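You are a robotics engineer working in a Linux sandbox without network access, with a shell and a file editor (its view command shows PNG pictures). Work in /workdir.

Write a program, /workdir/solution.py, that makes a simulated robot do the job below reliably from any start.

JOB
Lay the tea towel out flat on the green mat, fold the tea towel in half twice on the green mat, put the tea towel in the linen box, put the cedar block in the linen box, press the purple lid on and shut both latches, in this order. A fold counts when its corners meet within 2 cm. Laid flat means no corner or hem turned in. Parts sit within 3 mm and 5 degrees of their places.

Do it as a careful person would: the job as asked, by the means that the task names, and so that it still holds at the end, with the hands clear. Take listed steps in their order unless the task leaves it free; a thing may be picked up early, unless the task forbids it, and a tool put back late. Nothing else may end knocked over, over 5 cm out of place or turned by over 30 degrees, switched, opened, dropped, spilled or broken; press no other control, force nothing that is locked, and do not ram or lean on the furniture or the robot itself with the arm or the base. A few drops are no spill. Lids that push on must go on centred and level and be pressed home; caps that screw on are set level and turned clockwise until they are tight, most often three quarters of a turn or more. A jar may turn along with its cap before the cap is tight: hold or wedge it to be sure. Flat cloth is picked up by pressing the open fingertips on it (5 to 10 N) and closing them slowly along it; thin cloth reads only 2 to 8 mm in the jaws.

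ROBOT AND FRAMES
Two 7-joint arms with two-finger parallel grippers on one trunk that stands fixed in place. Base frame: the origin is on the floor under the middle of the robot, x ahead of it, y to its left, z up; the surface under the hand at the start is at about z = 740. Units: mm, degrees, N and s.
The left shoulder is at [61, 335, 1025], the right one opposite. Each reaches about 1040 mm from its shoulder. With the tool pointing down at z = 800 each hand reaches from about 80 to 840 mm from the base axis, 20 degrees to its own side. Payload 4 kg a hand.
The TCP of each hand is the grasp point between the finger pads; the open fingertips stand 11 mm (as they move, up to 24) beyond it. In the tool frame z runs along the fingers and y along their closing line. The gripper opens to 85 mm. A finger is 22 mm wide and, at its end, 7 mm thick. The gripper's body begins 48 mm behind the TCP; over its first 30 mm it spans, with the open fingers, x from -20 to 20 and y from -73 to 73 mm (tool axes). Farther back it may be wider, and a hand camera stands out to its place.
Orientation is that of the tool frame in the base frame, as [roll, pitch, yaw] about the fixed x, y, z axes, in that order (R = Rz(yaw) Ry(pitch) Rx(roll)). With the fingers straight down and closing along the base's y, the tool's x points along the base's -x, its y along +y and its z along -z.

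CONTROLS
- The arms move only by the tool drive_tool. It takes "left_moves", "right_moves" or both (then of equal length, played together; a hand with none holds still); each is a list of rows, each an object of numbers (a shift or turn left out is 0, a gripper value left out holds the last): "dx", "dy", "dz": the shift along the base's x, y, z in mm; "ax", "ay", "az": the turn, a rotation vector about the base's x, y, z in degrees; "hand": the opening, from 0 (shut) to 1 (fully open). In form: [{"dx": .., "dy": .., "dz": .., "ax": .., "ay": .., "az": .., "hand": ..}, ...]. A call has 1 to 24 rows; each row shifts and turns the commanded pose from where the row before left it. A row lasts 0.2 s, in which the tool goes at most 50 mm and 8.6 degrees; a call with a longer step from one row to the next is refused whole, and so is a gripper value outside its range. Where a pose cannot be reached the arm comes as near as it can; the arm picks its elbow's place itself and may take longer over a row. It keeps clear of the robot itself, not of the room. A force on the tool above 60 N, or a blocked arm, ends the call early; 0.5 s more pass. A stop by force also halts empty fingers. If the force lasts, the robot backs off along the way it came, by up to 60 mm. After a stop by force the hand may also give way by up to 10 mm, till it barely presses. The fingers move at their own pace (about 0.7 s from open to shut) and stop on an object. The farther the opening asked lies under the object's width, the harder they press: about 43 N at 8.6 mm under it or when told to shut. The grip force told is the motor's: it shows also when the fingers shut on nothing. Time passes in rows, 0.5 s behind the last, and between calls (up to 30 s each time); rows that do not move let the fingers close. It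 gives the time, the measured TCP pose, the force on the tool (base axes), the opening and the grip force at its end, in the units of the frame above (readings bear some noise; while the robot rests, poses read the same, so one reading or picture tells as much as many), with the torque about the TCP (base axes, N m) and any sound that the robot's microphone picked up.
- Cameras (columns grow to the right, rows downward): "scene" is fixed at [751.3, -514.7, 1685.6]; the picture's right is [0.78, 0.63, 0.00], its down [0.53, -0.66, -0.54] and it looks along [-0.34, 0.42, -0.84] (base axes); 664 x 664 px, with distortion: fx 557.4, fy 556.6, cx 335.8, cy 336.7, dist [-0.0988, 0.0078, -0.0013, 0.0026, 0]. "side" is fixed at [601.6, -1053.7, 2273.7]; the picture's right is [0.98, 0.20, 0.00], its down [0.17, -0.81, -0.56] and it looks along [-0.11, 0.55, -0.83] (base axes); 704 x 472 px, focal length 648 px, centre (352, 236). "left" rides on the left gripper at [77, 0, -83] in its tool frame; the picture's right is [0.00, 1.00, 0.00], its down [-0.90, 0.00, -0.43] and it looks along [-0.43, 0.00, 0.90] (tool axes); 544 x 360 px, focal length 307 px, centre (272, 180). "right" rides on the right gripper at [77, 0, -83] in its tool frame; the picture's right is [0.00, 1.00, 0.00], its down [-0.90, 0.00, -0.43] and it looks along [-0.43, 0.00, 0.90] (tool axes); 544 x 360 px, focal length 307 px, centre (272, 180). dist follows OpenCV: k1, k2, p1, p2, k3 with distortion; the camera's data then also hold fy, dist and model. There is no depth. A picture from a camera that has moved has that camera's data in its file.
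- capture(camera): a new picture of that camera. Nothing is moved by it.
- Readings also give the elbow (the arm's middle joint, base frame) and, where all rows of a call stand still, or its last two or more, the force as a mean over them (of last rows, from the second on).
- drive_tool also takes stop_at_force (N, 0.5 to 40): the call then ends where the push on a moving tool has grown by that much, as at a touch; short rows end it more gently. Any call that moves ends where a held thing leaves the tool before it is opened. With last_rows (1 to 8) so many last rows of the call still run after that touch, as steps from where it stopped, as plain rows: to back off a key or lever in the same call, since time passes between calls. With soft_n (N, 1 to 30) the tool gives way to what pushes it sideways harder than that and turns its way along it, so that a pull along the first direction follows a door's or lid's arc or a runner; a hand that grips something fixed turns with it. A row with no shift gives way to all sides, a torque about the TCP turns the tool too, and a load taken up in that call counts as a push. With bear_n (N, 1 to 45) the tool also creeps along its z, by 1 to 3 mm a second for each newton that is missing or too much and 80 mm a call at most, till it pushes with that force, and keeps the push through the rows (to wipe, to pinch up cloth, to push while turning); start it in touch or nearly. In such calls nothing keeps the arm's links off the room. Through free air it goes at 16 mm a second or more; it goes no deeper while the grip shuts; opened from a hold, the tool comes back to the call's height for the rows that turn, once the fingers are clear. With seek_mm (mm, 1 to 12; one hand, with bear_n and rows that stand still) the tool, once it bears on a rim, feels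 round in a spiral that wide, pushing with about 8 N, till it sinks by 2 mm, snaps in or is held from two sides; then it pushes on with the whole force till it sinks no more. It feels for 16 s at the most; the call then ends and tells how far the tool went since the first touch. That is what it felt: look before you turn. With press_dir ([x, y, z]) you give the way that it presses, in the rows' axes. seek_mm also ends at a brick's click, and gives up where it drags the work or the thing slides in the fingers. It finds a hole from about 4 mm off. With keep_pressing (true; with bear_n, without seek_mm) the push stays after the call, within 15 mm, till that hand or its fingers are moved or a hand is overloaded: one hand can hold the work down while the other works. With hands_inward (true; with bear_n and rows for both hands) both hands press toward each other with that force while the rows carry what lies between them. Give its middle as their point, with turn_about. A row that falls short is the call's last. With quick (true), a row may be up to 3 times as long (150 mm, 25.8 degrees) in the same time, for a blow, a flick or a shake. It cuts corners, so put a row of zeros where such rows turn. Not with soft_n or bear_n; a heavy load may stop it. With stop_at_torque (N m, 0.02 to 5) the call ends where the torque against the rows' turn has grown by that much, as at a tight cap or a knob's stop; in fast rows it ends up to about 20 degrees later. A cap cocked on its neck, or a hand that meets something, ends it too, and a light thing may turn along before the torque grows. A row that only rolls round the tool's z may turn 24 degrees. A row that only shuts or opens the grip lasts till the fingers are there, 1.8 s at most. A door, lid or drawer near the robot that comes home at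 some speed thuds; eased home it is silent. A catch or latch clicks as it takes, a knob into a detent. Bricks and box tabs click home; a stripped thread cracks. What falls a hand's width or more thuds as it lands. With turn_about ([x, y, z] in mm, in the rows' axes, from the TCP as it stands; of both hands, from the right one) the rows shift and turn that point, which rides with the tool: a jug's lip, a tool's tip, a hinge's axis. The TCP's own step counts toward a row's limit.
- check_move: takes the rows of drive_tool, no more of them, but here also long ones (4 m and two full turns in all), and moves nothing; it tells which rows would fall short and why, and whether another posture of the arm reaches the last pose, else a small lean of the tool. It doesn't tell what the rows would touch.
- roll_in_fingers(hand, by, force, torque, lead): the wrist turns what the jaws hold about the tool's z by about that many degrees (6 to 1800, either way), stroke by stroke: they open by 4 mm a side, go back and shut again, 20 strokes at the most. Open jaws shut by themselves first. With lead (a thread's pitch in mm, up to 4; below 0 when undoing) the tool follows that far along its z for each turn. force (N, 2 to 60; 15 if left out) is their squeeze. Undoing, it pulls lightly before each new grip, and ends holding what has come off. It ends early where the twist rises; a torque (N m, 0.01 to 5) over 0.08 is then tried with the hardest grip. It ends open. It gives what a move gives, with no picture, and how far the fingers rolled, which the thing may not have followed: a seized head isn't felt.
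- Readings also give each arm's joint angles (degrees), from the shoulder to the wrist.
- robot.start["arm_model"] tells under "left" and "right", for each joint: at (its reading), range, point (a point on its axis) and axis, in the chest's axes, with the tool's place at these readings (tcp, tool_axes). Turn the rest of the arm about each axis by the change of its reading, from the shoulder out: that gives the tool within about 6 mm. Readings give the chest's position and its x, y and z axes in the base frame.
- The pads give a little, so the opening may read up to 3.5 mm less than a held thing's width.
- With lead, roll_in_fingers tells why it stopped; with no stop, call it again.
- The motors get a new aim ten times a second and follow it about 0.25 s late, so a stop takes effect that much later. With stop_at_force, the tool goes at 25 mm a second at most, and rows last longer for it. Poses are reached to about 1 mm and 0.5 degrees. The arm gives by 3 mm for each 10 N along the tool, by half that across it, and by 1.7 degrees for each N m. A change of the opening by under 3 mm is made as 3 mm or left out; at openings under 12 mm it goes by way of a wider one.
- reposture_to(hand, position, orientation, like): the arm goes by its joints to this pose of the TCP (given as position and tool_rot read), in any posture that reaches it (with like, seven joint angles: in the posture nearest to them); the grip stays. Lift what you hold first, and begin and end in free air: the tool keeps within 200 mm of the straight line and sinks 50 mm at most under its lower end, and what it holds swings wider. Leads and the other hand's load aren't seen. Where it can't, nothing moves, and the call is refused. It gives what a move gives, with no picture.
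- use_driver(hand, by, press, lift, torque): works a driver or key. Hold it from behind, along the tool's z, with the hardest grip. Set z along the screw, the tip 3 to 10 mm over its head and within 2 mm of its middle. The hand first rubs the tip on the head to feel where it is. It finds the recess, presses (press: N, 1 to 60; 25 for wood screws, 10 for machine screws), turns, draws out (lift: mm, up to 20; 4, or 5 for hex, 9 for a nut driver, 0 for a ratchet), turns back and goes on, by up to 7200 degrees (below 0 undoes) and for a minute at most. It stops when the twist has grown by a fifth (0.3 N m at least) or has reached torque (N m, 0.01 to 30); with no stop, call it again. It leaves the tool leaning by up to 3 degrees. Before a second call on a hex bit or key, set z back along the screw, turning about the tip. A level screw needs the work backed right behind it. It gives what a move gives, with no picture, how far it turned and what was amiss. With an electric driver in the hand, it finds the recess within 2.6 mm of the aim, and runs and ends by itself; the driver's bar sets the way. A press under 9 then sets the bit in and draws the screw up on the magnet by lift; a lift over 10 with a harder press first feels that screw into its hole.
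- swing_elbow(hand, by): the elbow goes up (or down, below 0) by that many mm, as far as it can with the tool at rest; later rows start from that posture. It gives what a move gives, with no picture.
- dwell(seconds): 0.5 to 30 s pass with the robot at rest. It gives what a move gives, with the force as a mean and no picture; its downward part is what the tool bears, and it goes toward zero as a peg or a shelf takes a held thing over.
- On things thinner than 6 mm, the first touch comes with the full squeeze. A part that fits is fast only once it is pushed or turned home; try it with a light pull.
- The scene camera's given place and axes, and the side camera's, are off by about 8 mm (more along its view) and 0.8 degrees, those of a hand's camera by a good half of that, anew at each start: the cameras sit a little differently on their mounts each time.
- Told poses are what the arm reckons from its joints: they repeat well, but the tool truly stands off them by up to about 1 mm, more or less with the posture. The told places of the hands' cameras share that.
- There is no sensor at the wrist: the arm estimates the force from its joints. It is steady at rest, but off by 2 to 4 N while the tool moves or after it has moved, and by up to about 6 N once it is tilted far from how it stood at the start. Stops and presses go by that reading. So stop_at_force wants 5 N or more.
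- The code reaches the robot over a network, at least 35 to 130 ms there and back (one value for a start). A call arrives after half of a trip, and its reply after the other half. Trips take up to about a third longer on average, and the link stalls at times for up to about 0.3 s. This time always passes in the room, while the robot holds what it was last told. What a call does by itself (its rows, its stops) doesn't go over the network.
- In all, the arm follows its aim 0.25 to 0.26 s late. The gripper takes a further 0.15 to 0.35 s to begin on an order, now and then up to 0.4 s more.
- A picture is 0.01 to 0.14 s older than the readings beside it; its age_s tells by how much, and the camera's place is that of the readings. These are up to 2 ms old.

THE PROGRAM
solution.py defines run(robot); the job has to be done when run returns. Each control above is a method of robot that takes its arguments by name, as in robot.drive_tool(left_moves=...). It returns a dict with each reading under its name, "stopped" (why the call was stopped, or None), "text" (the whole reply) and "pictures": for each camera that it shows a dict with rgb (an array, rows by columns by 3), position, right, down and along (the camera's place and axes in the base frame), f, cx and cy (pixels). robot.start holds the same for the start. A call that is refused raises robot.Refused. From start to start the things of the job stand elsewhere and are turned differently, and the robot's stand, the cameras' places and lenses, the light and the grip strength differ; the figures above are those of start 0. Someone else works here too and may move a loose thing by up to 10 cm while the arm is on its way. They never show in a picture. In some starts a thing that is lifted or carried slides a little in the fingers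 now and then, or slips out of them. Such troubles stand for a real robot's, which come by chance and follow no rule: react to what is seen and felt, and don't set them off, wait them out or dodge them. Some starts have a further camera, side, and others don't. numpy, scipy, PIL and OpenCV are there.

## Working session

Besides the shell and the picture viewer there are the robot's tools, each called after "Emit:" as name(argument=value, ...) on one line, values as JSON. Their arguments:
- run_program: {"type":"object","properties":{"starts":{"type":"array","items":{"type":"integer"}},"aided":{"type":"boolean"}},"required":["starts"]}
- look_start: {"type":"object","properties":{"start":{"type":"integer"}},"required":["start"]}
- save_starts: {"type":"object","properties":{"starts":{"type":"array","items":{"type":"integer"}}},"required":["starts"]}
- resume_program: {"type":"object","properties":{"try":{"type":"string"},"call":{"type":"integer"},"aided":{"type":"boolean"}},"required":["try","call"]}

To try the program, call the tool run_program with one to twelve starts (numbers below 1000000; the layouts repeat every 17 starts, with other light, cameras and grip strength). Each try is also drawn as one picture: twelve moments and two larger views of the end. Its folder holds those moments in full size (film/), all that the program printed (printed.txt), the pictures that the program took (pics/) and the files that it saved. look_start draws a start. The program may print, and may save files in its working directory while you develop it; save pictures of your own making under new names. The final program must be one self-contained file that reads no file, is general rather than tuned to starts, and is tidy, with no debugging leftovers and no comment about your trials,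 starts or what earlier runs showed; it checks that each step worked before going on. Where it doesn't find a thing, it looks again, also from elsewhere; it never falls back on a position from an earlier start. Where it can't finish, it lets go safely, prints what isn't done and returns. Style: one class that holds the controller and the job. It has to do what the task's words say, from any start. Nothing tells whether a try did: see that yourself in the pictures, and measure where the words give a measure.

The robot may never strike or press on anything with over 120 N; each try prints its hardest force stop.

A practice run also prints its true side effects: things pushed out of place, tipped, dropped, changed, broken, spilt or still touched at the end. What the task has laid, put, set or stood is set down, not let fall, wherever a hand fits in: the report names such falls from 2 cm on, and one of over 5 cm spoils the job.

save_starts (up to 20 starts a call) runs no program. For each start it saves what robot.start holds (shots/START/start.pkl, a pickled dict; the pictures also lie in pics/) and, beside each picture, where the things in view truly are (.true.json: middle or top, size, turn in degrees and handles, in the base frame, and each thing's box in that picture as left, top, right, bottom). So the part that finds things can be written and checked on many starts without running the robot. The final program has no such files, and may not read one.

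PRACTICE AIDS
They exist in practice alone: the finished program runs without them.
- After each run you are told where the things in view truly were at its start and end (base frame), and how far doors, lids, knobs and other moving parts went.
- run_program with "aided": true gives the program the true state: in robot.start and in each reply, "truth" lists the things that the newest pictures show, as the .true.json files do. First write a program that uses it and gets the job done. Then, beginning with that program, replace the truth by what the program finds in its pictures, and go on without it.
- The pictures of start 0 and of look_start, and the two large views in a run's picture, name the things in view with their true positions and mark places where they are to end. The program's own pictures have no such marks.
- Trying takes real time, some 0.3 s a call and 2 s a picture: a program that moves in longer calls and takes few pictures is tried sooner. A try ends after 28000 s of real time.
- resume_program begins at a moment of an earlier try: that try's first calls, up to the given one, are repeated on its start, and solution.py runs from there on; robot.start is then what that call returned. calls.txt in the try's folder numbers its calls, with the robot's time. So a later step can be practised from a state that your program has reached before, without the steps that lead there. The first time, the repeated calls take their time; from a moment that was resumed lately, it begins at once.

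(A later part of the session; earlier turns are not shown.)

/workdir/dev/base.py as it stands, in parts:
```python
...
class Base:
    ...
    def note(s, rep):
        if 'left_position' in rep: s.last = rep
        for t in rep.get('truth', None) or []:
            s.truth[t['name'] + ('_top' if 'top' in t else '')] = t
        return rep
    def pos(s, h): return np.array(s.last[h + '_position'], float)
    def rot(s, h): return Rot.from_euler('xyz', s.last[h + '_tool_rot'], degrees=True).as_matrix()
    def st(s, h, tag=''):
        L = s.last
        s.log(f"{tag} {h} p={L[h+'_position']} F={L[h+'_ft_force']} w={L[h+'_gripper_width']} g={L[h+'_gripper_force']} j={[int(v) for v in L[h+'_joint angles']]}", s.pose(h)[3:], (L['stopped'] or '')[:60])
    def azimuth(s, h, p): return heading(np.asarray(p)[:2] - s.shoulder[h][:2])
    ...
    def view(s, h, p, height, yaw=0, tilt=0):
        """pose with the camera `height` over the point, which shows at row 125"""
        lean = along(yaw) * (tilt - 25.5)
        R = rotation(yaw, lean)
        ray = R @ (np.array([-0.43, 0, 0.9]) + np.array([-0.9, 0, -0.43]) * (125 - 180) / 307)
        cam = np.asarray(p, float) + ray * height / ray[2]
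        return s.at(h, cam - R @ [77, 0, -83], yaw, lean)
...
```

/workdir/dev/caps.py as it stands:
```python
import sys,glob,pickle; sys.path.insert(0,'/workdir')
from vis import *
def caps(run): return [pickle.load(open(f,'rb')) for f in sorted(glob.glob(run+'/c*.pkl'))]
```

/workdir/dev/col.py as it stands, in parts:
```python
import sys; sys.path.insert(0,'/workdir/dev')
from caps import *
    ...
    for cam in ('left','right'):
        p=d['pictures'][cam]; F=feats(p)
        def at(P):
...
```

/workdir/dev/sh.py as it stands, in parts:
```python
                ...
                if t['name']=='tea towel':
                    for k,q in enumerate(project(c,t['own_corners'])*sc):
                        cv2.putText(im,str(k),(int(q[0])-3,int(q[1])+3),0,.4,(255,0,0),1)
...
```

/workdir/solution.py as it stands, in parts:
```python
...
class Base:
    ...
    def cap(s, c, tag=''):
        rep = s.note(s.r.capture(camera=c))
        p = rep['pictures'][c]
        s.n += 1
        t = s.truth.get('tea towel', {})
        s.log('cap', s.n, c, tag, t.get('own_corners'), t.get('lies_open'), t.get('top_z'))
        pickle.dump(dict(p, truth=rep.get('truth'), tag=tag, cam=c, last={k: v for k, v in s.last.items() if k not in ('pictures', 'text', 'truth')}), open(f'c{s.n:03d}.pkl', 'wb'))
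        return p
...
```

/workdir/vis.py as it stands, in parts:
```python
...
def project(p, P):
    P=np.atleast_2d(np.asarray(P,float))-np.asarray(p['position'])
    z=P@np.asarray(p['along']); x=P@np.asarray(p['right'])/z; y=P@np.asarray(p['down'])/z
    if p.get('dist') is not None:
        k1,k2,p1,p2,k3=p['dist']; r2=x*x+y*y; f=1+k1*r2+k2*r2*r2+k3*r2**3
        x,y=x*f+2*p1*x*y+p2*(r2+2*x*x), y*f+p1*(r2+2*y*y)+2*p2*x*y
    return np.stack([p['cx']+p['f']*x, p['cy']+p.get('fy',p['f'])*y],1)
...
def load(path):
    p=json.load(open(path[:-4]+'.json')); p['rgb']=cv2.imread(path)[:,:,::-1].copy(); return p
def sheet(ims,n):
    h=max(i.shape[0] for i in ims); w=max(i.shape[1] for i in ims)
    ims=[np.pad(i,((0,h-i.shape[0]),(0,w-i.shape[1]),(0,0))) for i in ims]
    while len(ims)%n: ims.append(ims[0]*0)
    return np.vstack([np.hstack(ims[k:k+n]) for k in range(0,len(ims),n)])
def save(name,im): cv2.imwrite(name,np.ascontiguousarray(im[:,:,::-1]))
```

```bash
cd /workdir; mkdir -p src; cat > src/00_head.py <<'E'
"""Spreads and folds a tea towel, packs it into the linen box with a cedar block and latches the lid.

A pose is an array [x, y, z, yaw, lean_x, lean_y]. With yaw 0 the fingers close along the base's y
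and the hand camera looks ahead; the lean (degrees) tips the fingers from straight down toward x and y.
Pictures are judged by their tone: warmth (log R/B), greenness and log brightness, all against the table.
"""
import math

import cv2
import numpy as np
from scipy import ndimage
from scipy.optimize import least_squares
from scipy.spatial.transform import Rotation

SIDE = {'left': 1, 'right': -1}
TABLE_Z = 740.0
MAT_Z = TABLE_Z + 3
MAT_SIZE = (320.0, 450.0)
CAMERA_AT = np.array([77.0, 0.0, -83.0])
CAMERA_DIP = 25.5
UPPER_ARM, FOREARM, WRIST_TO_TCP = 420.8, 314.4, 309.5


class Unfinished(Exception):
    """A step of the job could not be done."""


def unit(v):
    v = np.asarray(v, float)
    return v / (np.linalg.norm(v) + 1e-12)


def norm(v):
    return float(np.linalg.norm(v))


def heading(v):
    return math.degrees(math.atan2(v[1], v[0]))


def toward(degrees):
    return np.array([math.cos(math.radians(degrees)), math.sin(math.radians(degrees))])


def wrap(degrees, period=360.0):
    return (degrees + period / 2) % period - period / 2


def turn2(degrees):
    return np.column_stack([toward(degrees), toward(degrees + 90)])


def tool_axes(yaw, lean):
    tip = Rotation.from_rotvec([lean[1], -lean[0], 0], degrees=True)
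    return (tip * Rotation.from_euler('z', yaw, degrees=True)).as_matrix() @ np.diag([-1.0, 1.0, -1.0])


def shifted(pose, dx=0.0, dy=0.0, dz=0.0):
    return pose + [dx, dy, dz, 0, 0, 0]


class Job:
    """The controller of both arms, the eyes, and the steps of the job."""

    def __init__(self, robot):
        self.robot = robot
        self.now = robot.start
        self.shoulder = {hand: np.add(robot.start['arm_model'][hand]['point'][1], robot.start['chest position'])
                         for hand in SIDE}
        self.white = {}
        self.mount_error = {}
        self.mat = None
        self.mat_size = np.array(MAT_SIZE)

    def say(self, *words):
        print(*words)

E
cat > src/10_arms.py <<'E'
    # ---------------------------------------------------------------- arms

    def pose(self, hand):
        """The measured pose, with the yaw counted as the wrist is wound."""
        place = np.array(self.now[hand + '_position'], float)
        axes = Rotation.from_euler('xyz', self.now[hand + '_tool_rot'], degrees=True).as_matrix()
        lean = unit(axes[:2, 2]) * math.degrees(math.acos(min(1.0, -axes[2, 2])))
        yaw = -heading(tool_axes(0, lean).T @ axes[:, 0])
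        wound = self.bearing(hand, place) + SIDE[hand] * (180 - self.now[hand + '_joint angles'][6])
        return np.r_[place, wound + wrap(yaw - wound), lean]

    def opening(self, hand):
        return self.now[hand + '_gripper_width']

    def force(self, hand):
        return np.array(self.now[hand + '_ft_force'], float)

    def bearing(self, hand, place):
        return heading(np.asarray(place)[:2] - self.shoulder[hand][:2])

    def winding(self, hand, place, yaw):
        """How far the wrist stands from the middle of its range at this yaw."""
        return wrap(yaw - self.bearing(hand, place) - SIDE[hand] * 175)

    def reaches(self, hand, place, lean):
        fingers = tool_axes(0, lean)[:, 2]
        span = np.asarray(place) - WRIST_TO_TCP * fingers - self.shoulder[hand]
        length = norm(span)
        if not 258 < length < 718:
            return False
        rise = math.atan2(span[2], norm(span[:2])) - math.acos(
            (length ** 2 + FOREARM ** 2 - UPPER_ARM ** 2) / (2 * length * FOREARM))
        forearm = np.r_[unit(span[:2]) * math.cos(rise), math.sin(rise)]
        return forearm @ fingers > math.cos(math.radians(110))

    def least_lean(self, hand, place, way=None, most=60):
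        """The smallest lean along `way` with which the hand reaches the place, or None."""
        way = toward(self.bearing(hand, place)) if way is None else way
        for degrees in sorted(range(-most, most + 1, 2), key=abs):
            if self.reaches(hand, place, way * degrees):
                return way * degrees
        return None

    def aim(self, hand, place, yaw, lean=None):
        """A pose at the place; without a lean it leans as little as the arm's reach allows."""
        if lean is None:
            lean = self.least_lean(hand, place)
        if lean is None:
            raise Unfinished('a place is out of reach')
        return np.r_[place, self.bearing(hand, place) + SIDE[hand] * 175 + self.winding(hand, place, yaw), lean]

    def drive(self, rows, **options):
        """Plays rows, given by hand; tells whether they ran to their end."""
        for first in range(0, len(next(iter(rows.values()))), 24):
            moves = {hand + '_moves': part[first:first + 24] for hand, part in rows.items()}
            self.now = self.robot.drive_tool(**moves, **options)
            if self.now['stopped']:
                return False
        return True

    def move(self, ways, opening=None, step=45.0, settle=0, **options):
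        """Moves hands together through their poses; tells whether they all arrived."""
        ways = {hand: np.atleast_2d(np.array(way, float)) for hand, way in ways.items()}
        paths = {hand: [self.pose(hand)] for hand in ways}
        for leg in range(max(map(len, ways.values()))):
            change = {hand: way[min(leg, len(way) - 1)] - paths[hand][-1] for hand, way in ways.items()}
            count = max(math.ceil(max(norm(c[:3]) / step, norm(c[3:]) / 8, 0.01)) for c in change.values())
            for hand, path in paths.items():
                path += [path[-1] + change[hand] * (k + 1) / count for k in range(count)]
        rows = {}
        for hand, path in paths.items():
            rows[hand] = [self.row(a, b) for a, b in zip(path, path[1:])] + [{} for _ in range(settle)]
            width = opening.get(hand) if isinstance(opening, dict) else opening
            if width is not None:
                rows[hand][0]['hand'] = min(1.0, width / 85)
        if not self.drive(rows, **options):
            return False
        errors = [self.pose(hand) - way[-1] for hand, way in ways.items()]
        return all(norm(e[:3]) < 10 and norm(e[3:]) < 5 for e in errors)

    @staticmethod
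    def row(a, b):
        turn = Rotation.from_matrix(tool_axes(b[3], b[4:]) @ tool_axes(a[3], a[4:]).T).as_rotvec(degrees=True)
        return dict(zip(('dx', 'dy', 'dz', 'ax', 'ay', 'az'), map(float, (*(b - a)[:3], *turn))))

    def travel(self, ways, **options):
        """Moves through free air; a hand that falls short is sent on once more."""
        if self.move(ways, **options):
            return True
        ends = {hand: np.atleast_2d(way)[-1] for hand, way in ways.items()}
        return all([self.move({hand: end}) for hand, end in ends.items()])

    def lift(self, hands, height, **options):
        return self.move({hand: shifted(self.pose(hand), dz=height) for hand in hands}, **options)

    def grip(self, hands, width):
        self.drive({hand: [{'hand': min(1.0, width / 85)}] for hand in hands})

    def rest_pose(self, hand):
        """A pose beside the mat that leaves room for the other arm."""
        return self.aim(hand, [400, SIDE[hand] * 430, TABLE_Z + 270], SIDE[hand] * 180, (10, 0))

    def unwind(self, hand):
        """Brings the arm into its working posture: elbow up, wrist in the middle of its range."""
        place = self.rest_pose(hand)[:3]
        try:
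            self.now = self.robot.reposture_to(hand=hand, position=place.tolist(), orientation=[180, 0, 0],
                                               like=[-15, 10, 0, 100, 0, 70, 10])
        except self.robot.Refused:
            self.travel({hand: self.rest_pose(hand)})

E
cat > src/20_eyes.py <<'E'
    # ---------------------------------------------------------------- eyes

    def view_pose(self, hand, point, height, yaw, tilt=0.0):
        """The pose from which the hand's camera, `height` above the point, sees it clear of the fingers."""
        lean = toward(yaw) * (tilt - CAMERA_DIP)
        back = toward(yaw) * height * math.tan(math.radians(10 - tilt))
        camera = np.asarray(point, float) + np.r_[back, height]
        return self.aim(hand, camera - tool_axes(yaw, lean) @ CAMERA_AT, yaw, lean)

    def shoot(self, camera):
        return self.develop(camera, self.robot.capture(camera=camera)['pictures'][camera])

    def develop(self, camera, picture):
        """Adds the tone to a picture, and the mask of the pixels that the fingers leave free."""
        log = np.log(cv2.GaussianBlur(picture['rgb'].astype(np.float32), (0, 0), 0.7) + 4)
        tone = np.dstack([log[..., 0] - log[..., 2], log[..., 1] - (log[..., 0] + log[..., 2]) / 2, log.mean(2)])
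        picture = dict(picture, camera=camera, tone=tone, free=np.ones(tone.shape[:2], np.uint8))
        if camera in SIDE:
            pose, half = self.pose(camera), self.opening(camera) / 2
            axes = tool_axes(pose[3], pose[4:])
            for side in (-1, 1):
                for block in ([(15, -4, 13, 27), (15, -4, 16, -20)], [(22, -2, 24, -12), (22, -half, 72 - half, -50)]):
                    corners = [[x, side * (half + y), z] for reach, *ys, z in block for x in (-reach, reach) for y in ys]
                    outline = self.project(picture, pose[:3] + np.array(corners) @ axes.T)
                    cv2.fillConvexPoly(picture['free'], cv2.convexHull(outline.astype(np.int32)), 0)
        if camera not in self.white:
            pale = tone[(np.abs(tone[..., 0]) < 0.25) & (np.abs(tone[..., 1]) < 0.1) & (tone[..., 2] > 4)]
            self.white[camera] = np.median(pale, 0) if len(pale) > 500 else np.array([0, 0, 4.7])
        return picture

    def camera_frame(self, picture):
        """The camera's place and axes, set right by the measured error of its mount."""
        axes = np.column_stack([picture['right'], picture['down'], picture['along']])
        error = self.mount_error.get(picture['camera'], np.zeros(6))
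        return picture['position'] + axes @ error[:3], axes @ Rotation.from_rotvec(error[3:], degrees=True).as_matrix()

    @staticmethod
    def lens(picture):
        matrix = np.array([[picture['f'], 0, picture['cx'] - 0.5],
                           [0, picture.get('fy', picture['f']), picture['cy'] - 0.5], [0, 0, 1]])
        return matrix, np.array(picture.get('dist', np.zeros(5)), float)

    def project(self, picture, points):
        place, axes = self.camera_frame(picture)
        seen = (np.reshape(points, (-1, 3)) - place) @ axes
        x, y = np.clip(seen[:, :2] / np.maximum(seen[:, 2:], 1e-3), -1.5, 1.5).T
        matrix, (k1, k2, p1, p2, k3) = self.lens(picture)
        r2 = x * x + y * y
        gain = 1 + r2 * (k1 + r2 * (k2 + r2 * k3))
        bent = np.column_stack([x * gain + 2 * p1 * x * y + p2 * (r2 + 2 * x * x),
                                y * gain + p1 * (r2 + 2 * y * y) + 2 * p2 * x * y])
        return bent * np.diag(matrix)[:2] + matrix[:2, 2]

    def on_plane(self, picture, pixels, z):
        """Where the rays of the pixels meet the level plane at z."""
        place, axes = self.camera_frame(picture)
        flat = cv2.undistortPoints(np.reshape(pixels, (-1, 1, 2)).astype(float), *self.lens(picture))[:, 0]
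        rays = np.column_stack([flat, np.ones(len(flat))]) @ axes.T
        return (place + rays * ((z - place[2]) / rays[:, 2:]))[:, :2]

    def sample(self, picture, xy, z):
        """The tone at points (an array of rows by columns by 2) of a level plane, and which of them are in view."""
        pixels = self.project(picture, np.dstack([xy, np.full(xy.shape[:2], z)]))
        pixels = pixels.reshape(xy.shape).astype(np.float32)
        tone = cv2.remap(picture['tone'], pixels, None, cv2.INTER_LINEAR, borderMode=cv2.BORDER_REPLICATE)
        seen = cv2.remap(picture['free'], pixels, None, cv2.INTER_NEAREST) > 0
        return tone - self.white[picture['camera']], seen

    @staticmethod
    def grid(middle, half, pitch=1.0):
        """Points of the plane round the middle; the first index runs along x, the second along y."""
        xs, ys = (m + np.arange(-h, h + pitch / 2, pitch) for m, h in zip(middle, half))
        return np.dstack(np.meshgrid(xs, ys, indexing='ij'))

    @staticmethod
    def shows(kind, tone):
        """Which points have the colour of that kind of thing."""
        warm, green, bright = np.moveaxis(tone, -1, 0)
        if kind == 'mat':
            return (green > 0.14) & (warm < 0) & (warm > -0.45)
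        if kind == 'stripe':
            return (warm < -0.4) & (np.abs(green) < 0.15) & (bright > -1.9)
        if kind == 'linen':
            return (warm > 0.04) & (warm < 0.25) & (np.abs(green) < 0.08) & (bright > -1.2)
        if kind == 'lid':
            return (green < -0.085) & (warm < -0.05) & (bright > -1.9)
        if kind == 'purple':
            return (green < -0.3) & (warm < -0.1)
        if kind == 'cedar':
            return (warm > 0.4) & (green < 0.05) & (green > -0.2) & (bright > -1.9)
        return (warm > 0.5) & (green > 0.3)

    @staticmethod
    def blobs(mask, clean=3):
        """The connected parts of a mask, largest first."""
        mask = cv2.morphologyEx(mask.astype(np.uint8), cv2.MORPH_OPEN, np.ones((clean, clean), np.uint8))
        count, labels, stats, _ = cv2.connectedComponentsWithStats(mask)
        return [labels == k for k in sorted(range(1, count), key=lambda k: -stats[k, cv2.CC_STAT_AREA])[:12]]

    @staticmethod
    def rectangle(points):
        """Middle, heading of the long side, and (long, short) size of the tightest rectangle round the points."""
        middle, size, angle = cv2.minAreaRect(points.astype(np.float32))
        return np.array(middle), wrap(angle + 90 * (size[1] > size[0]), 180), np.sort(size)[::-1]

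    def edge_pixels(self, picture, points, normals, z, channel, levels, reach):
        """Pixels on an edge near the points: going along the normals, a channel of the tone passes from
        about levels[0] to about levels[1]. Returns them with the indices of their points."""
        steps = np.arange(-reach - 5, reach + 5.1, 0.5)
        tone, seen = self.sample(picture, points[:, None] + normals[:, None] * steps[:, None], z)
        share = (tone[..., channel] - levels[0]) / (levels[1] - levels[0])
        found, kept = [], []
        for k in np.flatnonzero(seen.all(1)):
            jump = np.convolve(share[k], np.r_[np.ones(8), 0, -np.ones(8)] / 8, 'same')
            at = 10 + int(np.argmax(jump[10:-10]))
            inner, outer = tone[k, at - 10:at - 5], tone[k, at + 6:at + 11]
            if abs(share[k, at - 10:at - 5].mean()) > 0.35 or abs(share[k, at + 6:at + 11].mean() - 1) > 0.35:
                continue
            low, high = self.linear(inner).mean(0), self.linear(outer).mean(0)
            mix = (self.linear(tone[k, at - 6:at + 7]) - low) @ (high - low) / norm(high - low) ** 2
            found.append(points[k] + normals[k] * (steps[at] + 0.5 * (6.5 - np.clip(mix, 0, 1).sum())))
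            kept.append(k)
        found = np.reshape(found, (-1, 2))
        return self.project(picture, np.column_stack([found, np.full(len(found), z)])), np.array(kept, int)

    @staticmethod
    def linear(tone):
        """Red, green and blue of a tone."""
        return np.exp(tone @ np.array([[0.5, 0, -0.5], [-1 / 3, 2 / 3, -1 / 3], [1, 1, 1]]))

E
cat > src/30_mat.py <<'E'
    # ---------------------------------------------------------------- the mat, and the cameras' mounts

    def on_mat(self, x, y, z=0.0):
        """The place that lies at x, y from the mat's middle, along its sides, and z over it."""
        return np.r_[self.mat[:2] + turn2(self.mat[2]) @ [x, y], MAT_Z + z]

    def mat_coordinates(self, xy):
        return (np.asarray(xy)[..., :2] - self.mat[:2]) @ turn2(self.mat[2])

    def spot_mat(self, pictures):
        xy = self.grid((500, 0), (400, 600), 4)
        green = np.zeros(xy.shape[:2], bool)
        for picture in pictures:
            tone, seen = self.sample(picture, xy, MAT_Z)
            green |= self.shows('mat', tone) & seen
        for blob in self.blobs(green)[:1]:
            middle, angle, size = self.rectangle(xy[blob])
            if np.all(np.abs(size[::-1] - MAT_SIZE) < 60):
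                return np.r_[middle, wrap(angle - 90, 180)]
        return None

    def find_mat(self):
        pictures = [self.develop(camera, picture) for camera, picture in self.robot.start['pictures'].items()]
        self.mat = self.spot_mat(pictures)
        for hand in SIDE:
            if self.now[hand + '_joint angles'][6] < 0:
                self.unwind(hand)
        for x in (420, 320, 540):
            if self.mat is None:
                self.travel({hand: self.view_pose(hand, [x, side * 220, MAT_Z], 440, 180) for hand, side in SIDE.items()})
                self.mat = self.spot_mat([self.shoot(hand) for hand in SIDE])
        if self.mat is None:
            raise Unfinished('the green mat was not found')

    def calibrate(self):
        """Looks at the mat's edges from several sides and fits its place and the errors of both camera mounts."""
        pictures = []
        for x, y, height, yaw, tilt in ((50, 210, 330, 30, 25), (0, 190, 300, 95, 0), (0, 240, 420, 180, 0),
                                        (0, 170, 260, 250, 25)):
            self.travel({hand: self.view_pose(hand, self.on_mat(x, side * y), height, side * yaw, tilt)
                         for hand, side in SIDE.items()}, opening=0)
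            pictures += [self.shoot(hand) for hand in SIDE]
        for reach in (30, 8, 4):
            self.fit_mat(pictures, reach)
        for hand in SIDE:
            ring = self.mat_edge(12)[0][None]
            samples = [self.sample(picture, ring, TABLE_Z) for picture in pictures if picture['camera'] == hand]
            self.white[hand] = self.white[hand] + np.median(np.vstack([tone[seen] for tone, seen in samples]), 0)

    def mat_edge(self, outside=0.0):
        """Points round the mat, their outward normals, and the same normals in the mat's axes."""
        points, normals = [], []
        for normal in np.array([[1, 0], [-1, 0], [0, 1], [0, -1]]):
            across = np.abs(normal[::-1])
            for place in np.arange(12 - across @ self.mat_size / 2, across @ self.mat_size / 2 - 12, 10):
                points.append(normal * (self.mat_size / 2 + outside) + across * place)
                normals.append(normal)
        turn = turn2(self.mat[2]).T
        return self.mat[:2] + np.array(points) @ turn, np.array(normals) @ turn, np.array(normals)

    def fit_mat(self, pictures, reach):
        points, normals, sides = self.mat_edge()
        edges = [(picture, *self.edge_pixels(picture, points, normals, MAT_Z, 1, (0.27, 0), reach))
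                 for picture in pictures]
        edges = [edge for edge in edges if len(edge[2])]
        if sum(len(kept) for _, _, kept in edges) < 100:
            raise Unfinished("the mat's edges do not show")

        def misses(guess):
            self.mat, self.mat_size = guess[:3], guess[3:5]
            self.mount_error = dict(zip(SIDE, guess[5:].reshape(2, 6)))
            off = [((self.mat_coordinates(self.on_plane(picture, pixels, MAT_Z)) - sides[kept] * self.mat_size / 2)
                    * sides[kept]).sum(1) for picture, pixels, kept in edges]
            return np.concatenate(off + [self.mat_size - MAT_SIZE, guess[5:] * np.tile(np.repeat([0.3, 3], 3), 2)])

        first = np.r_[self.mat, self.mat_size, *(self.mount_error.get(hand, np.zeros(6)) for hand in SIDE)]
        self.misfit = misses(least_squares(misses, first, loss='soft_l1', x_scale='jac').x)

E
cat > src/40_towelsee.py <<'E'
    # ---------------------------------------------------------------- seeing the towel

    def see_towel(self, picture, middle, half, z):
        """The towel's outline in a picture, as a dict of its maps, its area and its tips; None if it isn't there."""
        xy = self.grid(middle, half)
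        tone, seen = self.sample(picture, xy, z)
        over_mat = np.all(np.abs(self.mat_coordinates(xy)) < self.mat_size / 2 - 4, axis=-1)
        stripe = self.shows('stripe', tone) & seen
        smooth = cv2.GaussianBlur(tone, (0, 0), 1.2)
        cloth = np.where(over_mat, (tone[..., 1] < 0.12) & (tone[..., 1] > -0.15), self.shows('linen', smooth) | stripe) & seen
        cloth = cv2.morphologyEx(cloth.astype(np.uint8), cv2.MORPH_CLOSE, cv2.getStructuringElement(cv2.MORPH_ELLIPSE, (9, 9)))
        parts = [part for part in self.blobs(cloth) if part.sum() > 6000 and (part & stripe).sum() > 200]
        if not parts:
            return None
        cloth = ndimage.binary_fill_holes(parts[0])
        outline = max(cv2.findContours(cloth.astype(np.uint8), cv2.RETR_EXTERNAL, cv2.CHAIN_APPROX_NONE)[0], key=len)[:, 0, ::-1]
        seen[[0, -1]] = seen[:, [0, -1]] = False
        stripe = cv2.morphologyEx((stripe & cloth).astype(np.uint8), cv2.MORPH_OPEN, np.ones((2, 2), np.uint8))
        towel = dict(xy=xy, cloth=cloth, area=float(cloth.sum()), middle=xy[cloth].mean(0), outline=xy[tuple(outline.T)],
                     to_stripe=ndimage.distance_transform_edt(stripe == 0)[tuple(outline.T)],
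                     hidden=ndimage.distance_transform_edt(seen)[tuple(outline.T)] < 4)
        towel['tips'] = self.tips(towel)
        return towel

    def tips(self, towel):
        """The sharp points of the outline, best first. Each has its place, the way into the cloth, its angle,
        and a score that is high where it looks like a corner: white, at a hem's width from the stripes."""
        line = ndimage.gaussian_filter1d(towel['outline'], 1.5, axis=0, mode='wrap')
        run = np.r_[0, np.cumsum(np.linalg.norm(np.diff(line, axis=0, append=line[:1]), axis=1))]

        def along(distance):
            return np.column_stack([np.interp(run[:-1] + distance, run[:-1], line[:, k], period=run[-1]) for k in (0, 1)])

        ahead, behind = along(24) - line, along(-24) - line
        turning = np.sign(np.sum(line[:, 0] * np.roll(line[:, 1], -1) - line[:, 1] * np.roll(line[:, 0], -1)))
        angle = np.degrees(turning * (np.arctan2(*behind.T[::-1]) - np.arctan2(*ahead.T[::-1]))) % 360
        sharpest = (angle == ndimage.minimum_filter1d(angle, 31, mode='wrap')) & (angle < 135) & ~towel['hidden']
        found = []
        for k in np.flatnonzero(sharpest):
            hem = towel['to_stripe'][k]
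            score = np.interp(angle[k], (100, 140), (1, 0)) * np.interp(hem, (5, 20, 33, 50), (0.1, 1, 1, 0.1))
            found.append(dict(place=line[k], inward=unit(unit(ahead[k]) + unit(behind[k])), angle=angle[k], hem=hem, score=score))
        return sorted(found, key=lambda tip: -tip['score'])

E
cat > dev/off.py <<'E'
import sys,glob,pickle,types; sys.path.insert(0,'/workdir'); sys.path.insert(0,'/workdir/dev')
from vis import *
from caps import caps
src=''.join(open(f).read() for f in sorted(glob.glob('/workdir/src/*.py')))
ns={}; exec(compile(src,'sol','exec'),ns); globals().update({k:v for k,v in ns.items() if not k.startswith('__')})
def job(start=0):
    r=types.SimpleNamespace(start=pickle.load(open(f'/workdir/shots/{start%17}/start.pkl','rb')))
    return Job(r)
def dev(j,c):
    j.now=c['last']
    for k in ('white','mount_error','mat','mat_size'):
        if c.get(k) is not None and len(c[k]): setattr(j,k,dict(c[k]) if isinstance(c[k],dict) else c[k])
    return j.develop(c['cam'],c)
def tr(c,name,top=False):
    for t in c.get('truth') or []:
        if t['name']==name and ('top' in t)==top: return t
def draw(j,p,t,z,truth=None,xy=None,label=''):
    xy=t['xy'] if t else xy
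    uv=j.project(p,np.dstack([xy,np.full(xy.shape[:2],z)])).reshape(xy.shape).astype(np.float32)
    im=cv2.remap(p['rgb'],uv,None,cv2.INTER_LINEAR)
    o=xy[0,0]
    P=lambda q:(int(round(q[1]-o[1])),int(round(q[0]-o[0])))
    if t:
        for q,h in zip(t['outline'],t['hidden']): im[P(q)[::-1]]=(255,0,255) if h else (255,140,0)
        for k in t['tips']:
            if k['score']>.15:
                cv2.line(im,P(k['place']),P(k['place']+k['inward']*20),(255,0,0),1)
                cv2.putText(im,f"{k['score']:.1f}",P(k['place']-k['inward']*14+[4,-10]),0,.4,(255,255,0),1)
    if truth:
        for i,q in enumerate(truth['own_corners']):
            cv2.circle(im,P(q),3,(0,255,255),1); cv2.putText(im,str(i),P(np.add(q[:2],[-3,3])),0,.4,(0,200,255),1)
    cv2.putText(im,label,(3,14),0,.5,(255,255,0),1)
    return im
E
cat > dev/t1.py <<'E'
from off import *
ims=[]
for s in (8,12,14,2):
    j=job(s); j.find_mat.__func__
    j.mat=j.spot_mat([j.develop(k,p) for k,p in j.robot.start['pictures'].items()]); j.white={}
    for c in caps(f'runs/004_start{s}'):
        if c['cam']=='left':
            j.mat=np.r_[tr(c,'green mat',1)['top'][:2],0]
            p=dev(j,c); t=j.see_towel(p,j.mat[:2],(170,260),745)
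            if t and len(ims)<9: ims.append(draw(j,p,t,745,tr(c,'tea towel')))
save('v/a.png',sheet(ims,3))
for s in range(17):
    j=job(s); print(s,np.round(j.spot_mat([j.develop(k,p) for k,p in j.robot.start['pictures'].items()]),0),end='; ')
E
python3 dev/t1.py
```

```text
0 [384. -18.   0.]; 1 [446.  42.   0.]; 2 [448.  24.   0.]; 3 [394. -20.   0.]; 4 [398.  34.   0.]; 5 [492.  38.   0.]; 6 [390. -18.   0.]; 7 [386. -18.   0.]; 8 [444.  -6.   0.]; 9 [392. -18.   0.]; 10 [392. -12.   0.]; 11 [488.  24.   0.]; 12 [386.  32.   0.]; 13 [382. -16.   0.]; 14 [488. -26.   0.]; 15 [386. -22.   0.]; 16 [450.  30.   0.]; 
```

View /workdir/v/a.png

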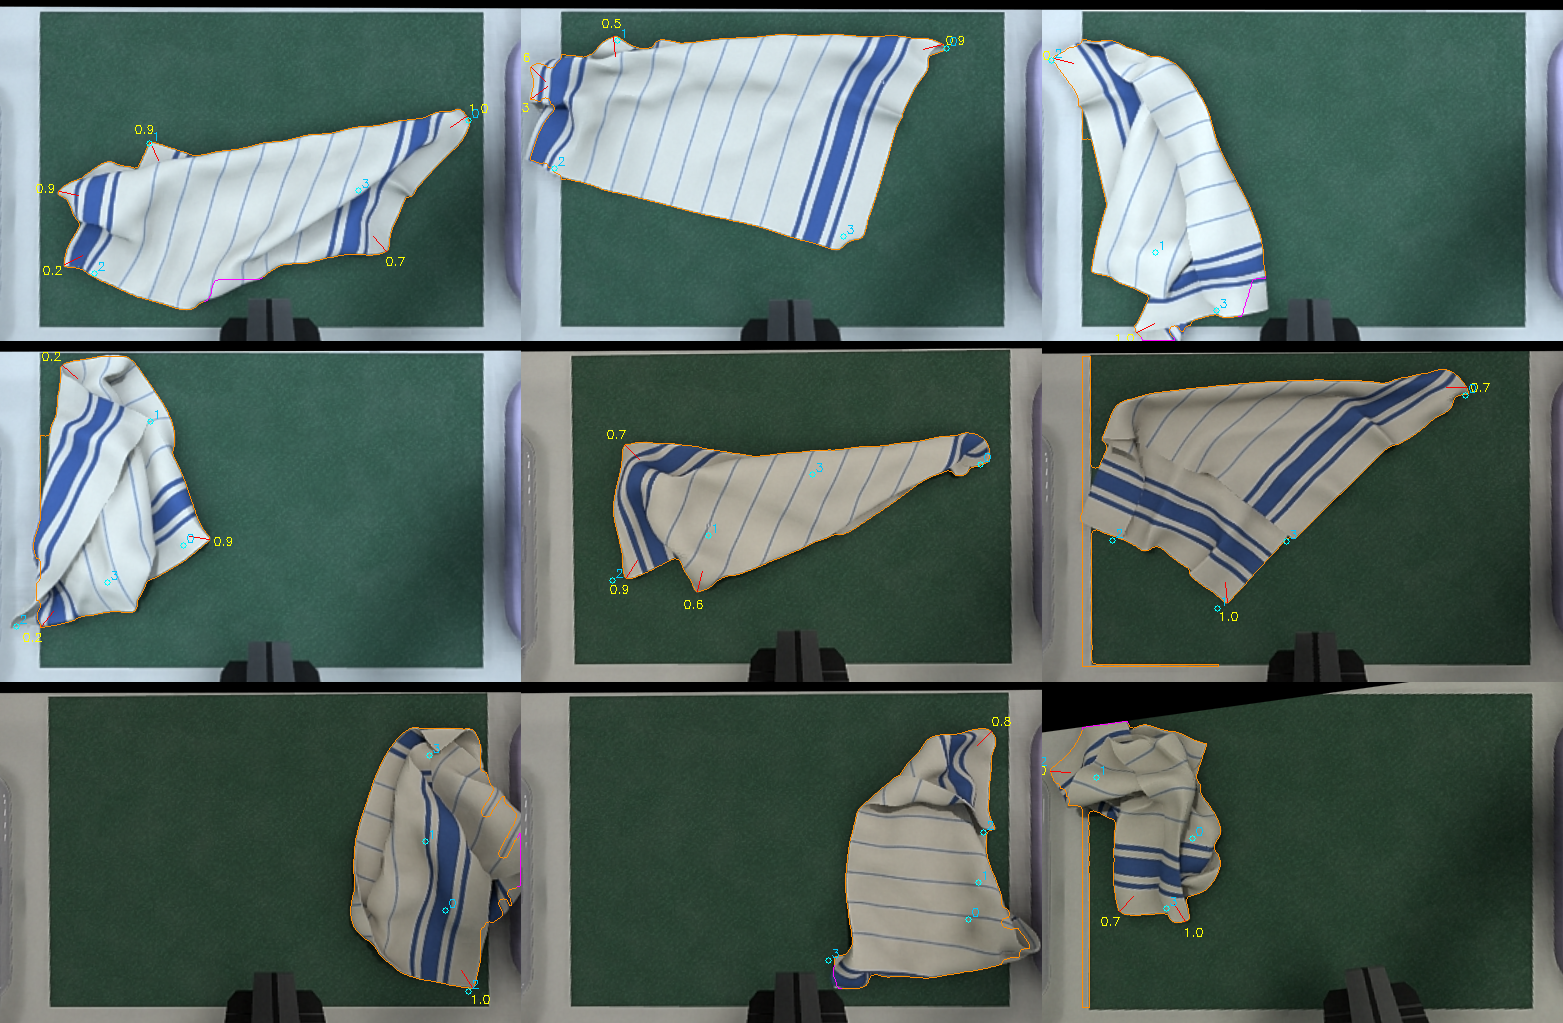

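```bash
cd /workdir
cat > src/50_towel.py <<'E'
    # ---------------------------------------------------------------- handling cloth

    def plan_pinch(self, hand, place, closing, swing=0.0):
        """The pose at which the fingertips stand on the place and close along the heading `closing`,
        with room in the wrist to turn on by `swing`. It leans only across that line, so both fingers touch."""
        best = None
        for slant in (0, 15, -15, 30, -30, 45, -45):
            for yaw in (closing + slant + 90, closing + slant - 90):
                winding = self.winding(hand, place, yaw)
                lean = self.least_lean(hand, place + [0, 0, PINCH_HEIGHT + 25], toward(yaw), 26)
                if lean is None or max(abs(winding), abs(winding + swing)) > 160:
                    continue
                cost = abs(slant) + norm(lean) + 0.05 * max(abs(winding), abs(winding + swing))
                if best is None or cost < best[0]:
                    fingers = tool_axes(yaw, lean)[:, 2]
                    edge = np.r_[unit(lean) * 6, 0.19 * norm(lean)]
                    best = cost, self.aim(hand, place - fingers * PINCH_HEIGHT + edge, yaw, lean)
        return best and best[1]

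    def above(self, hand, pose, height):
        """A pose over the given one, drawn in toward the shoulder as far as the reach asks."""
        over = shifted(pose, dz=height)
        way = toward(self.bearing(hand, pose)) * (-10 if norm(pose[:2] - self.shoulder[hand][:2]) > 400 else 10)
        for _ in range(15):
            if not self.reaches(hand, over[:3], over[4:]):
                over[:2] += way
        return over

    def pinch(self, poses, width=PINCH_WIDTH, force=7):
        """Presses the open fingertips on the cloth and shuts them slowly along it."""
        self.move({hand: shifted(pose, dz=8) for hand, pose in poses.items()}, opening=width, step=25)
        rows = [{}] * 5 + [{'dx': 0.02, 'hand': float(w / 85)} for w in np.linspace(width, 0, 8)[1:]] + [{'hand': 0}]
        self.drive({hand: rows for hand in poses}, bear_n=force, press_dir=[0, 0, -1])

    def holds_cloth(self, hand):
        return self.opening(hand) > 0.7

    def smooth_out(self, hands, width=PINCH_WIDTH + 8, force=4):
        """Sets pinched cloth down and opens the fingers along it, which draws the pinch flat again."""
        self.drive({hand: [{}] * 3 for hand in hands}, bear_n=force, press_dir=[0, 0, -1])
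        rows = [{'dx': 0.02, 'hand': float(w / 85)} for w in np.linspace(0, width, 7)[1:]] + [{}]
        self.drive({hand: rows for hand in hands})
        self.lift(hands, 70, step=25)

    def span(self):
        return norm(self.pose('left')[:2] - self.pose('right')[:2])

    def draw_taut(self):
        """Moves the hands apart till the cloth between them pulls; returns the span, or None if it never does."""
        stopped_at = None
        while all(map(self.holds_cloth, SIDE)) and self.span() < LONGEST_SPAN:
            way = unit(self.pose('left')[:2] - self.pose('right')[:2]) * min(60, (LONGEST_SPAN + 4 - self.span()) / 2)
            self.move({hand: shifted(self.pose(hand), *(side * way)) for hand, side in SIDE.items()}, step=4, stop_at_force=5)
            self.trace('taut')
            if self.now['stopped']:
                if stopped_at is not None and self.span() < stopped_at + 14:
                    return self.span() if all(map(self.holds_cloth, SIDE)) else None
                stopped_at = self.span()
        return None

    def pair_poses(self, yaws, span, x, y, z):
        """Poses of both hands in a line along the mat, with their middle at x, y and the fingertips at z over it."""
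        poses = {}
        for hand, side in SIDE.items():
            place = self.on_mat(x, y + side * span / 2, z + PINCH_HEIGHT)
            poses[hand] = self.aim(hand, place, yaws[hand])
            poses[hand][3] = yaws[hand]
        return poses

    def move_pair(self, yaws, span, y, course, **options):
        stations = [self.pair_poses(yaws, span, x, y, z) for x, z in course]
        return self.move({hand: [station[hand] for station in stations] for hand in SIDE}, **options)

    def lay_by_two(self, tips, towel):
        """Takes the towel by two tips, draws it taut in the air and lays it on the mat by dragging."""
        line = tips['left']['place'] - tips['right']['place']
        poses, yaws = {}, {}
        for hand, side in SIDE.items():
            tip = tips[hand]
            slant = wrap(heading(tip['inward']) - heading(-side * line))
            swing = wrap(self.mat[2] + 90 - heading(line)) + np.clip(slant, -50, 50) - slant
            poses[hand] = self.plan_pinch(hand, self.pinch_place(tip), heading(tip['inward']), swing)
            if poses[hand] is None:
                return
            yaws[hand] = poses[hand][3] + swing
        trail = 1 if (towel['middle'] - tips['left']['place']) @ [line[1], -line[0]] > 0 else -1
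        self.travel({hand: [self.level(hand), self.above(hand, pose, 130)] for hand, pose in poses.items()}, opening=PINCH_WIDTH)
        self.pinch(poses)
        self.trace('pinched')
        self.move({hand: self.above(hand, self.pose(hand), 50) for hand in SIDE}, settle=2)
        self.trace('lifted')
        holding = [hand for hand in SIDE if self.holds_cloth(hand)]
        if len(holding) < 2:
            self.move({hand: shifted(poses[hand], dz=5) for hand in holding} or {'left': self.pose('left')})
            self.grip(SIDE, PINCH_WIDTH)
            self.move({hand: self.above(hand, self.pose(hand), 90) for hand in SIDE})
            return
        span = self.span()
        self.move({hand: [self.above(hand, self.pose(hand), 100), pose]
                   for hand, pose in self.pair_poses(yaws, min(span, 400) - 6, 30, 10, 330).items()})
        span = self.draw_taut() or self.span()
        self.say('span', span, 'trail', trail)
        self.peek('taut')
        span -= 8
        if span > 365:
            self.move_pair(yaws, span, 12, [(-180, 240), (-180, 195), (-60, 110), (80, 40), (135, 20), (140, 4)], step=35)
        elif trail > 0:
            self.move_pair(yaws, span, 0, [(230, 270), (220, 215), (90, 120), (-40, 45), (-100, 20), (-105, 4)], step=35)
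        else:
            self.move_pair(yaws, span, 0, [(-185, 270), (-180, 215), (-70, 120), (60, 45), (115, 20), (120, 4)], step=35)
        self.smooth_out(SIDE)

    def level(self, hand):
        """The pose that the hand has, lifted to a height at which it clears all that is on the table."""
        pose = self.pose(hand)
        return self.above(hand, pose, max(0.0, TABLE_Z + 150 - pose[2]))

    def pinch_place(self, tip):
        xy = tip['place'] + tip['inward'] * PINCH_DEPTH
        over_mat = np.all(np.abs(self.mat_coordinates(xy)) < self.mat_size / 2)
        return np.r_[xy, (MAT_Z if over_mat else TABLE_Z) + 2]

    def lay_by_one(self, tip):
        """Lifts the towel by one tip till it hangs free and drags it down across the mat."""
        place = self.pinch_place(tip)
        hand = 'left' if self.mat_coordinates(place)[1] > -20 else 'right'
        side, other = SIDE[hand], 'right' if hand == 'left' else 'left'
        swing = wrap(self.mat[2] - side * 55 - heading(tip['inward']))
        pose = self.plan_pinch(hand, place, heading(tip['inward']), swing)
        if pose is None:
            return
        self.travel({hand: [self.level(hand), self.above(hand, pose, 130)], other: self.rest_pose(other)}, opening=PINCH_WIDTH)
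        self.pinch({hand: pose})
        self.trace('pinched')
        self.move({hand: self.above(hand, self.pose(hand), 110)}, settle=1)
        self.trace('lifted')
        if self.holds_cloth(hand):
            course = [(230, -60, 470), (220, -70, 410), (110, -50, 330), (0, 50, 170), (-90, 150, 40), (-105, 170, 20), (-108, 173, 4)]
            way = [self.aim(hand, self.on_mat(x, side * y, z + PINCH_HEIGHT), 0) for x, y, z in course]
            for station in way:
                station[3] = pose[3] + swing
            self.move({hand: way}, step=35)
            self.smooth_out([hand])

    def look_at_mat(self):
        self.travel({'left': [self.level('left'), self.view_pose('left', self.on_mat(0, 0), 450, 180)],
                     'right': [self.level('right'), self.rest_pose('right')]}, opening=0)
        return self.see_towel(self.shoot('left'), self.mat[:2] + [30, 0], (220, 270), MAT_Z + 2)

    def spot_towel(self, pictures):
        xy = self.grid(self.mat[:2] + [150, 0], (350, 450), 2)
        votes = np.zeros(xy.shape[:2], np.float32)
        for picture in pictures:
            tone, seen = self.sample(picture, xy, TABLE_Z + 20)
            linen = cv2.blur((self.shows('linen', tone) & seen).astype(np.float32), (25, 25))
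            votes += (self.shows('stripe', tone) & seen) * (linen > 0.15)
        votes = cv2.GaussianBlur(votes, (0, 0), 30)
        return xy[np.unravel_index(votes.argmax(), votes.shape)] if votes.max() > 0.01 else None

    def look_at_heap(self, place):
        hand = 'left' if place[1] > self.mat[1] - 30 else 'right'
        other = 'right' if hand == 'left' else 'left'
        for height, tilt in ((300, 0), (300, -10), (260, -15)):
            pose = self.view_pose(hand, np.r_[place, TABLE_Z], height, self.bearing(hand, place) * 0.5 + 180, tilt)
            if self.reaches(hand, pose[:3], pose[4:]):
                break
        self.travel({hand: [self.level(hand), pose], other: [self.level(other), self.rest_pose(other)]}, opening=0)
        return self.see_towel(self.shoot(hand), place, (200, 230), TABLE_Z + 2)

    def choose_pair(self, towel):
        best = None
        for left in towel['tips']:
            for right in towel['tips']:
                line = left['place'] - right['place']
                if norm(line) < 225 or abs(wrap(heading(line) - 90)) > 55:
                    continue
                score = left['score'] * right['score'] * np.interp(norm(line), (225, 300, 355, 385, 410), (0.6, 0.7, 1, 1, 0.65))
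                if best is None or score > best[0]:
                    best = score, dict(left=left, right=right)
        return best[1] if best and best[0] > 0.25 else None

E
sed -i 's/^UPPER_ARM, FOREARM.*/&\nPINCH_WIDTH, PINCH_DEPTH, PINCH_HEIGHT = 36.0, 28.0, 22.0\nLONGEST_SPAN = 440.0/' src/00_head.py
cat > dev/devjob.py <<'E'

import time, pickle
class Dev(Job):
    def __init__(s, robot):
        s.logf = open('log.txt', 'w', buffering=1); s.t0 = time.time(); s.n = 0; s.truth = {}
        for t in robot.start.get('truth') or []: s.truth[t['name'] + ('_top' if 'top' in t else '')] = t
        super().__init__(robot)
    def say(s, *a):
        f = lambda x: np.round(x, 1).tolist() if isinstance(x, (np.ndarray, float)) else x
        print(f"[{s.now['time_s']:.0f}s {time.time()-s.t0:.0f}r]", *map(f, a), file=s.logf)
    def trace(s, tag, hands=('left', 'right')):
        L = s.now
        s.say(tag, *[f"{h[0].upper()} {np.round(s.pose(h)).astype(int).tolist()} z={L[h+'_position'][2]} F={L[h+'_ft_force']} w={L[h+'_gripper_width']} g={L[h+'_gripper_force']:.0f}".replace(', ', ',') for h in hands], (L['stopped'] or '')[8:40])
    def drive(s, rows, **o):
        ok = super().drive(rows, **o)
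        t = s.now['text'].split('time_s')[0].strip()
        if (t or not ok) and 'as much as was asked' not in (s.now['stopped'] or ''): s.say('NOTE', (t or s.now['stopped'])[:260].replace('\n', ' | '))
        for k in s.now:
            if 'sound' in k or 'heard' in k or 'micro' in k: s.say('SOUND', k, s.now[k])
        return ok
    def move(s, ways, *a, **o):
        ok = super().move(ways, *a, **o)
        if not ok and not s.now['stopped']:
            for h, w in ways.items():
                e = s.pose(h) - np.atleast_2d(w)[-1]
                if norm(e[:3]) > 10 or norm(e[3:]) > 5: s.say('SHORT', h, np.atleast_2d(w)[-1], 'err', e, [int(v) for v in s.now[h + '_joint angles']])
        return ok
    def shoot(s, cam, tag=''):
        rep = s.robot.capture(camera=cam); p = rep['pictures'][cam]
        for t in rep.get('truth') or []: s.truth[t['name'] + ('_top' if 'top' in t else '')] = t
        s.n += 1
        tag = tag or sys._getframe(1).f_code.co_name
        t = [t for t in rep.get('truth') or [] if t['name'] == 'tea towel']
        s.say('cap', s.n, cam, tag, *([str(np.array(t[0]['own_corners'], int).tolist()).replace(' ', ''), t[0]['lies_open'], t[0]['top_z']] if t and tag != 'calibrate' else []))
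        q = s.develop(cam, p)
        pickle.dump(dict(p, truth=rep.get('truth'), tag=tag, cam=cam, last={k: v for k, v in s.now.items() if k not in ('pictures', 'text', 'truth')},
                         white=s.white, mount_error=s.mount_error, mat=s.mat, mat_size=s.mat_size, box=getattr(s, 'box', None)), open(f'c{s.n:03d}.pkl', 'wb'))
        return q
    def peek(s, tag): s.shoot('scene', tag)
import sys
E
cat > mk.sh <<'E'
#!/bin/sh
cd /workdir; cat src/[0-8]*.py dev/devjob.py dev/$1.py > solution.py; python3 -m py_compile solution.py; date
E
chmod +x mk.sh
cat > dev/e4.py <<'E'
def run(robot):
    s = Dev(robot)
    try:
        s.find_mat(); s.say('mat',s.mat)
        pics=[s.develop(k,p) for k,p in robot.start['pictures'].items()]
        s.calibrate(); s.say('mat',s.mat,s.mat_size,s.mount_error['left'],s.mount_error['right'],'rms',float(np.std(s.misfit)),len(s.misfit),s.truth['green mat_top']['top'])
        place=s.spot_towel(pics); s.say('towel at',place,s.truth['tea towel']['centre'])
        towel=s.look_at_heap(place)
        for k in range(4):
            if towel is None: towel=s.look_at_heap(place)
            s.say('tips',[(np.round(t['place']).tolist(),round(t['score'],2)) for t in towel['tips'] if t['score']>.15],'area',towel['area'])
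            pair=s.choose_pair(towel)
            if pair: s.say('PAIR',pair['left']['place'],pair['right']['place']); s.lay_by_two(pair,towel)
            else: s.say('ONE'); s.lay_by_one(towel['tips'][0])
            towel=s.look_at_mat()
    except Exception:
        import traceback; s.say(traceback.format_exc())
E
./mk.sh e4
```

```text
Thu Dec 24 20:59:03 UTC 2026
```

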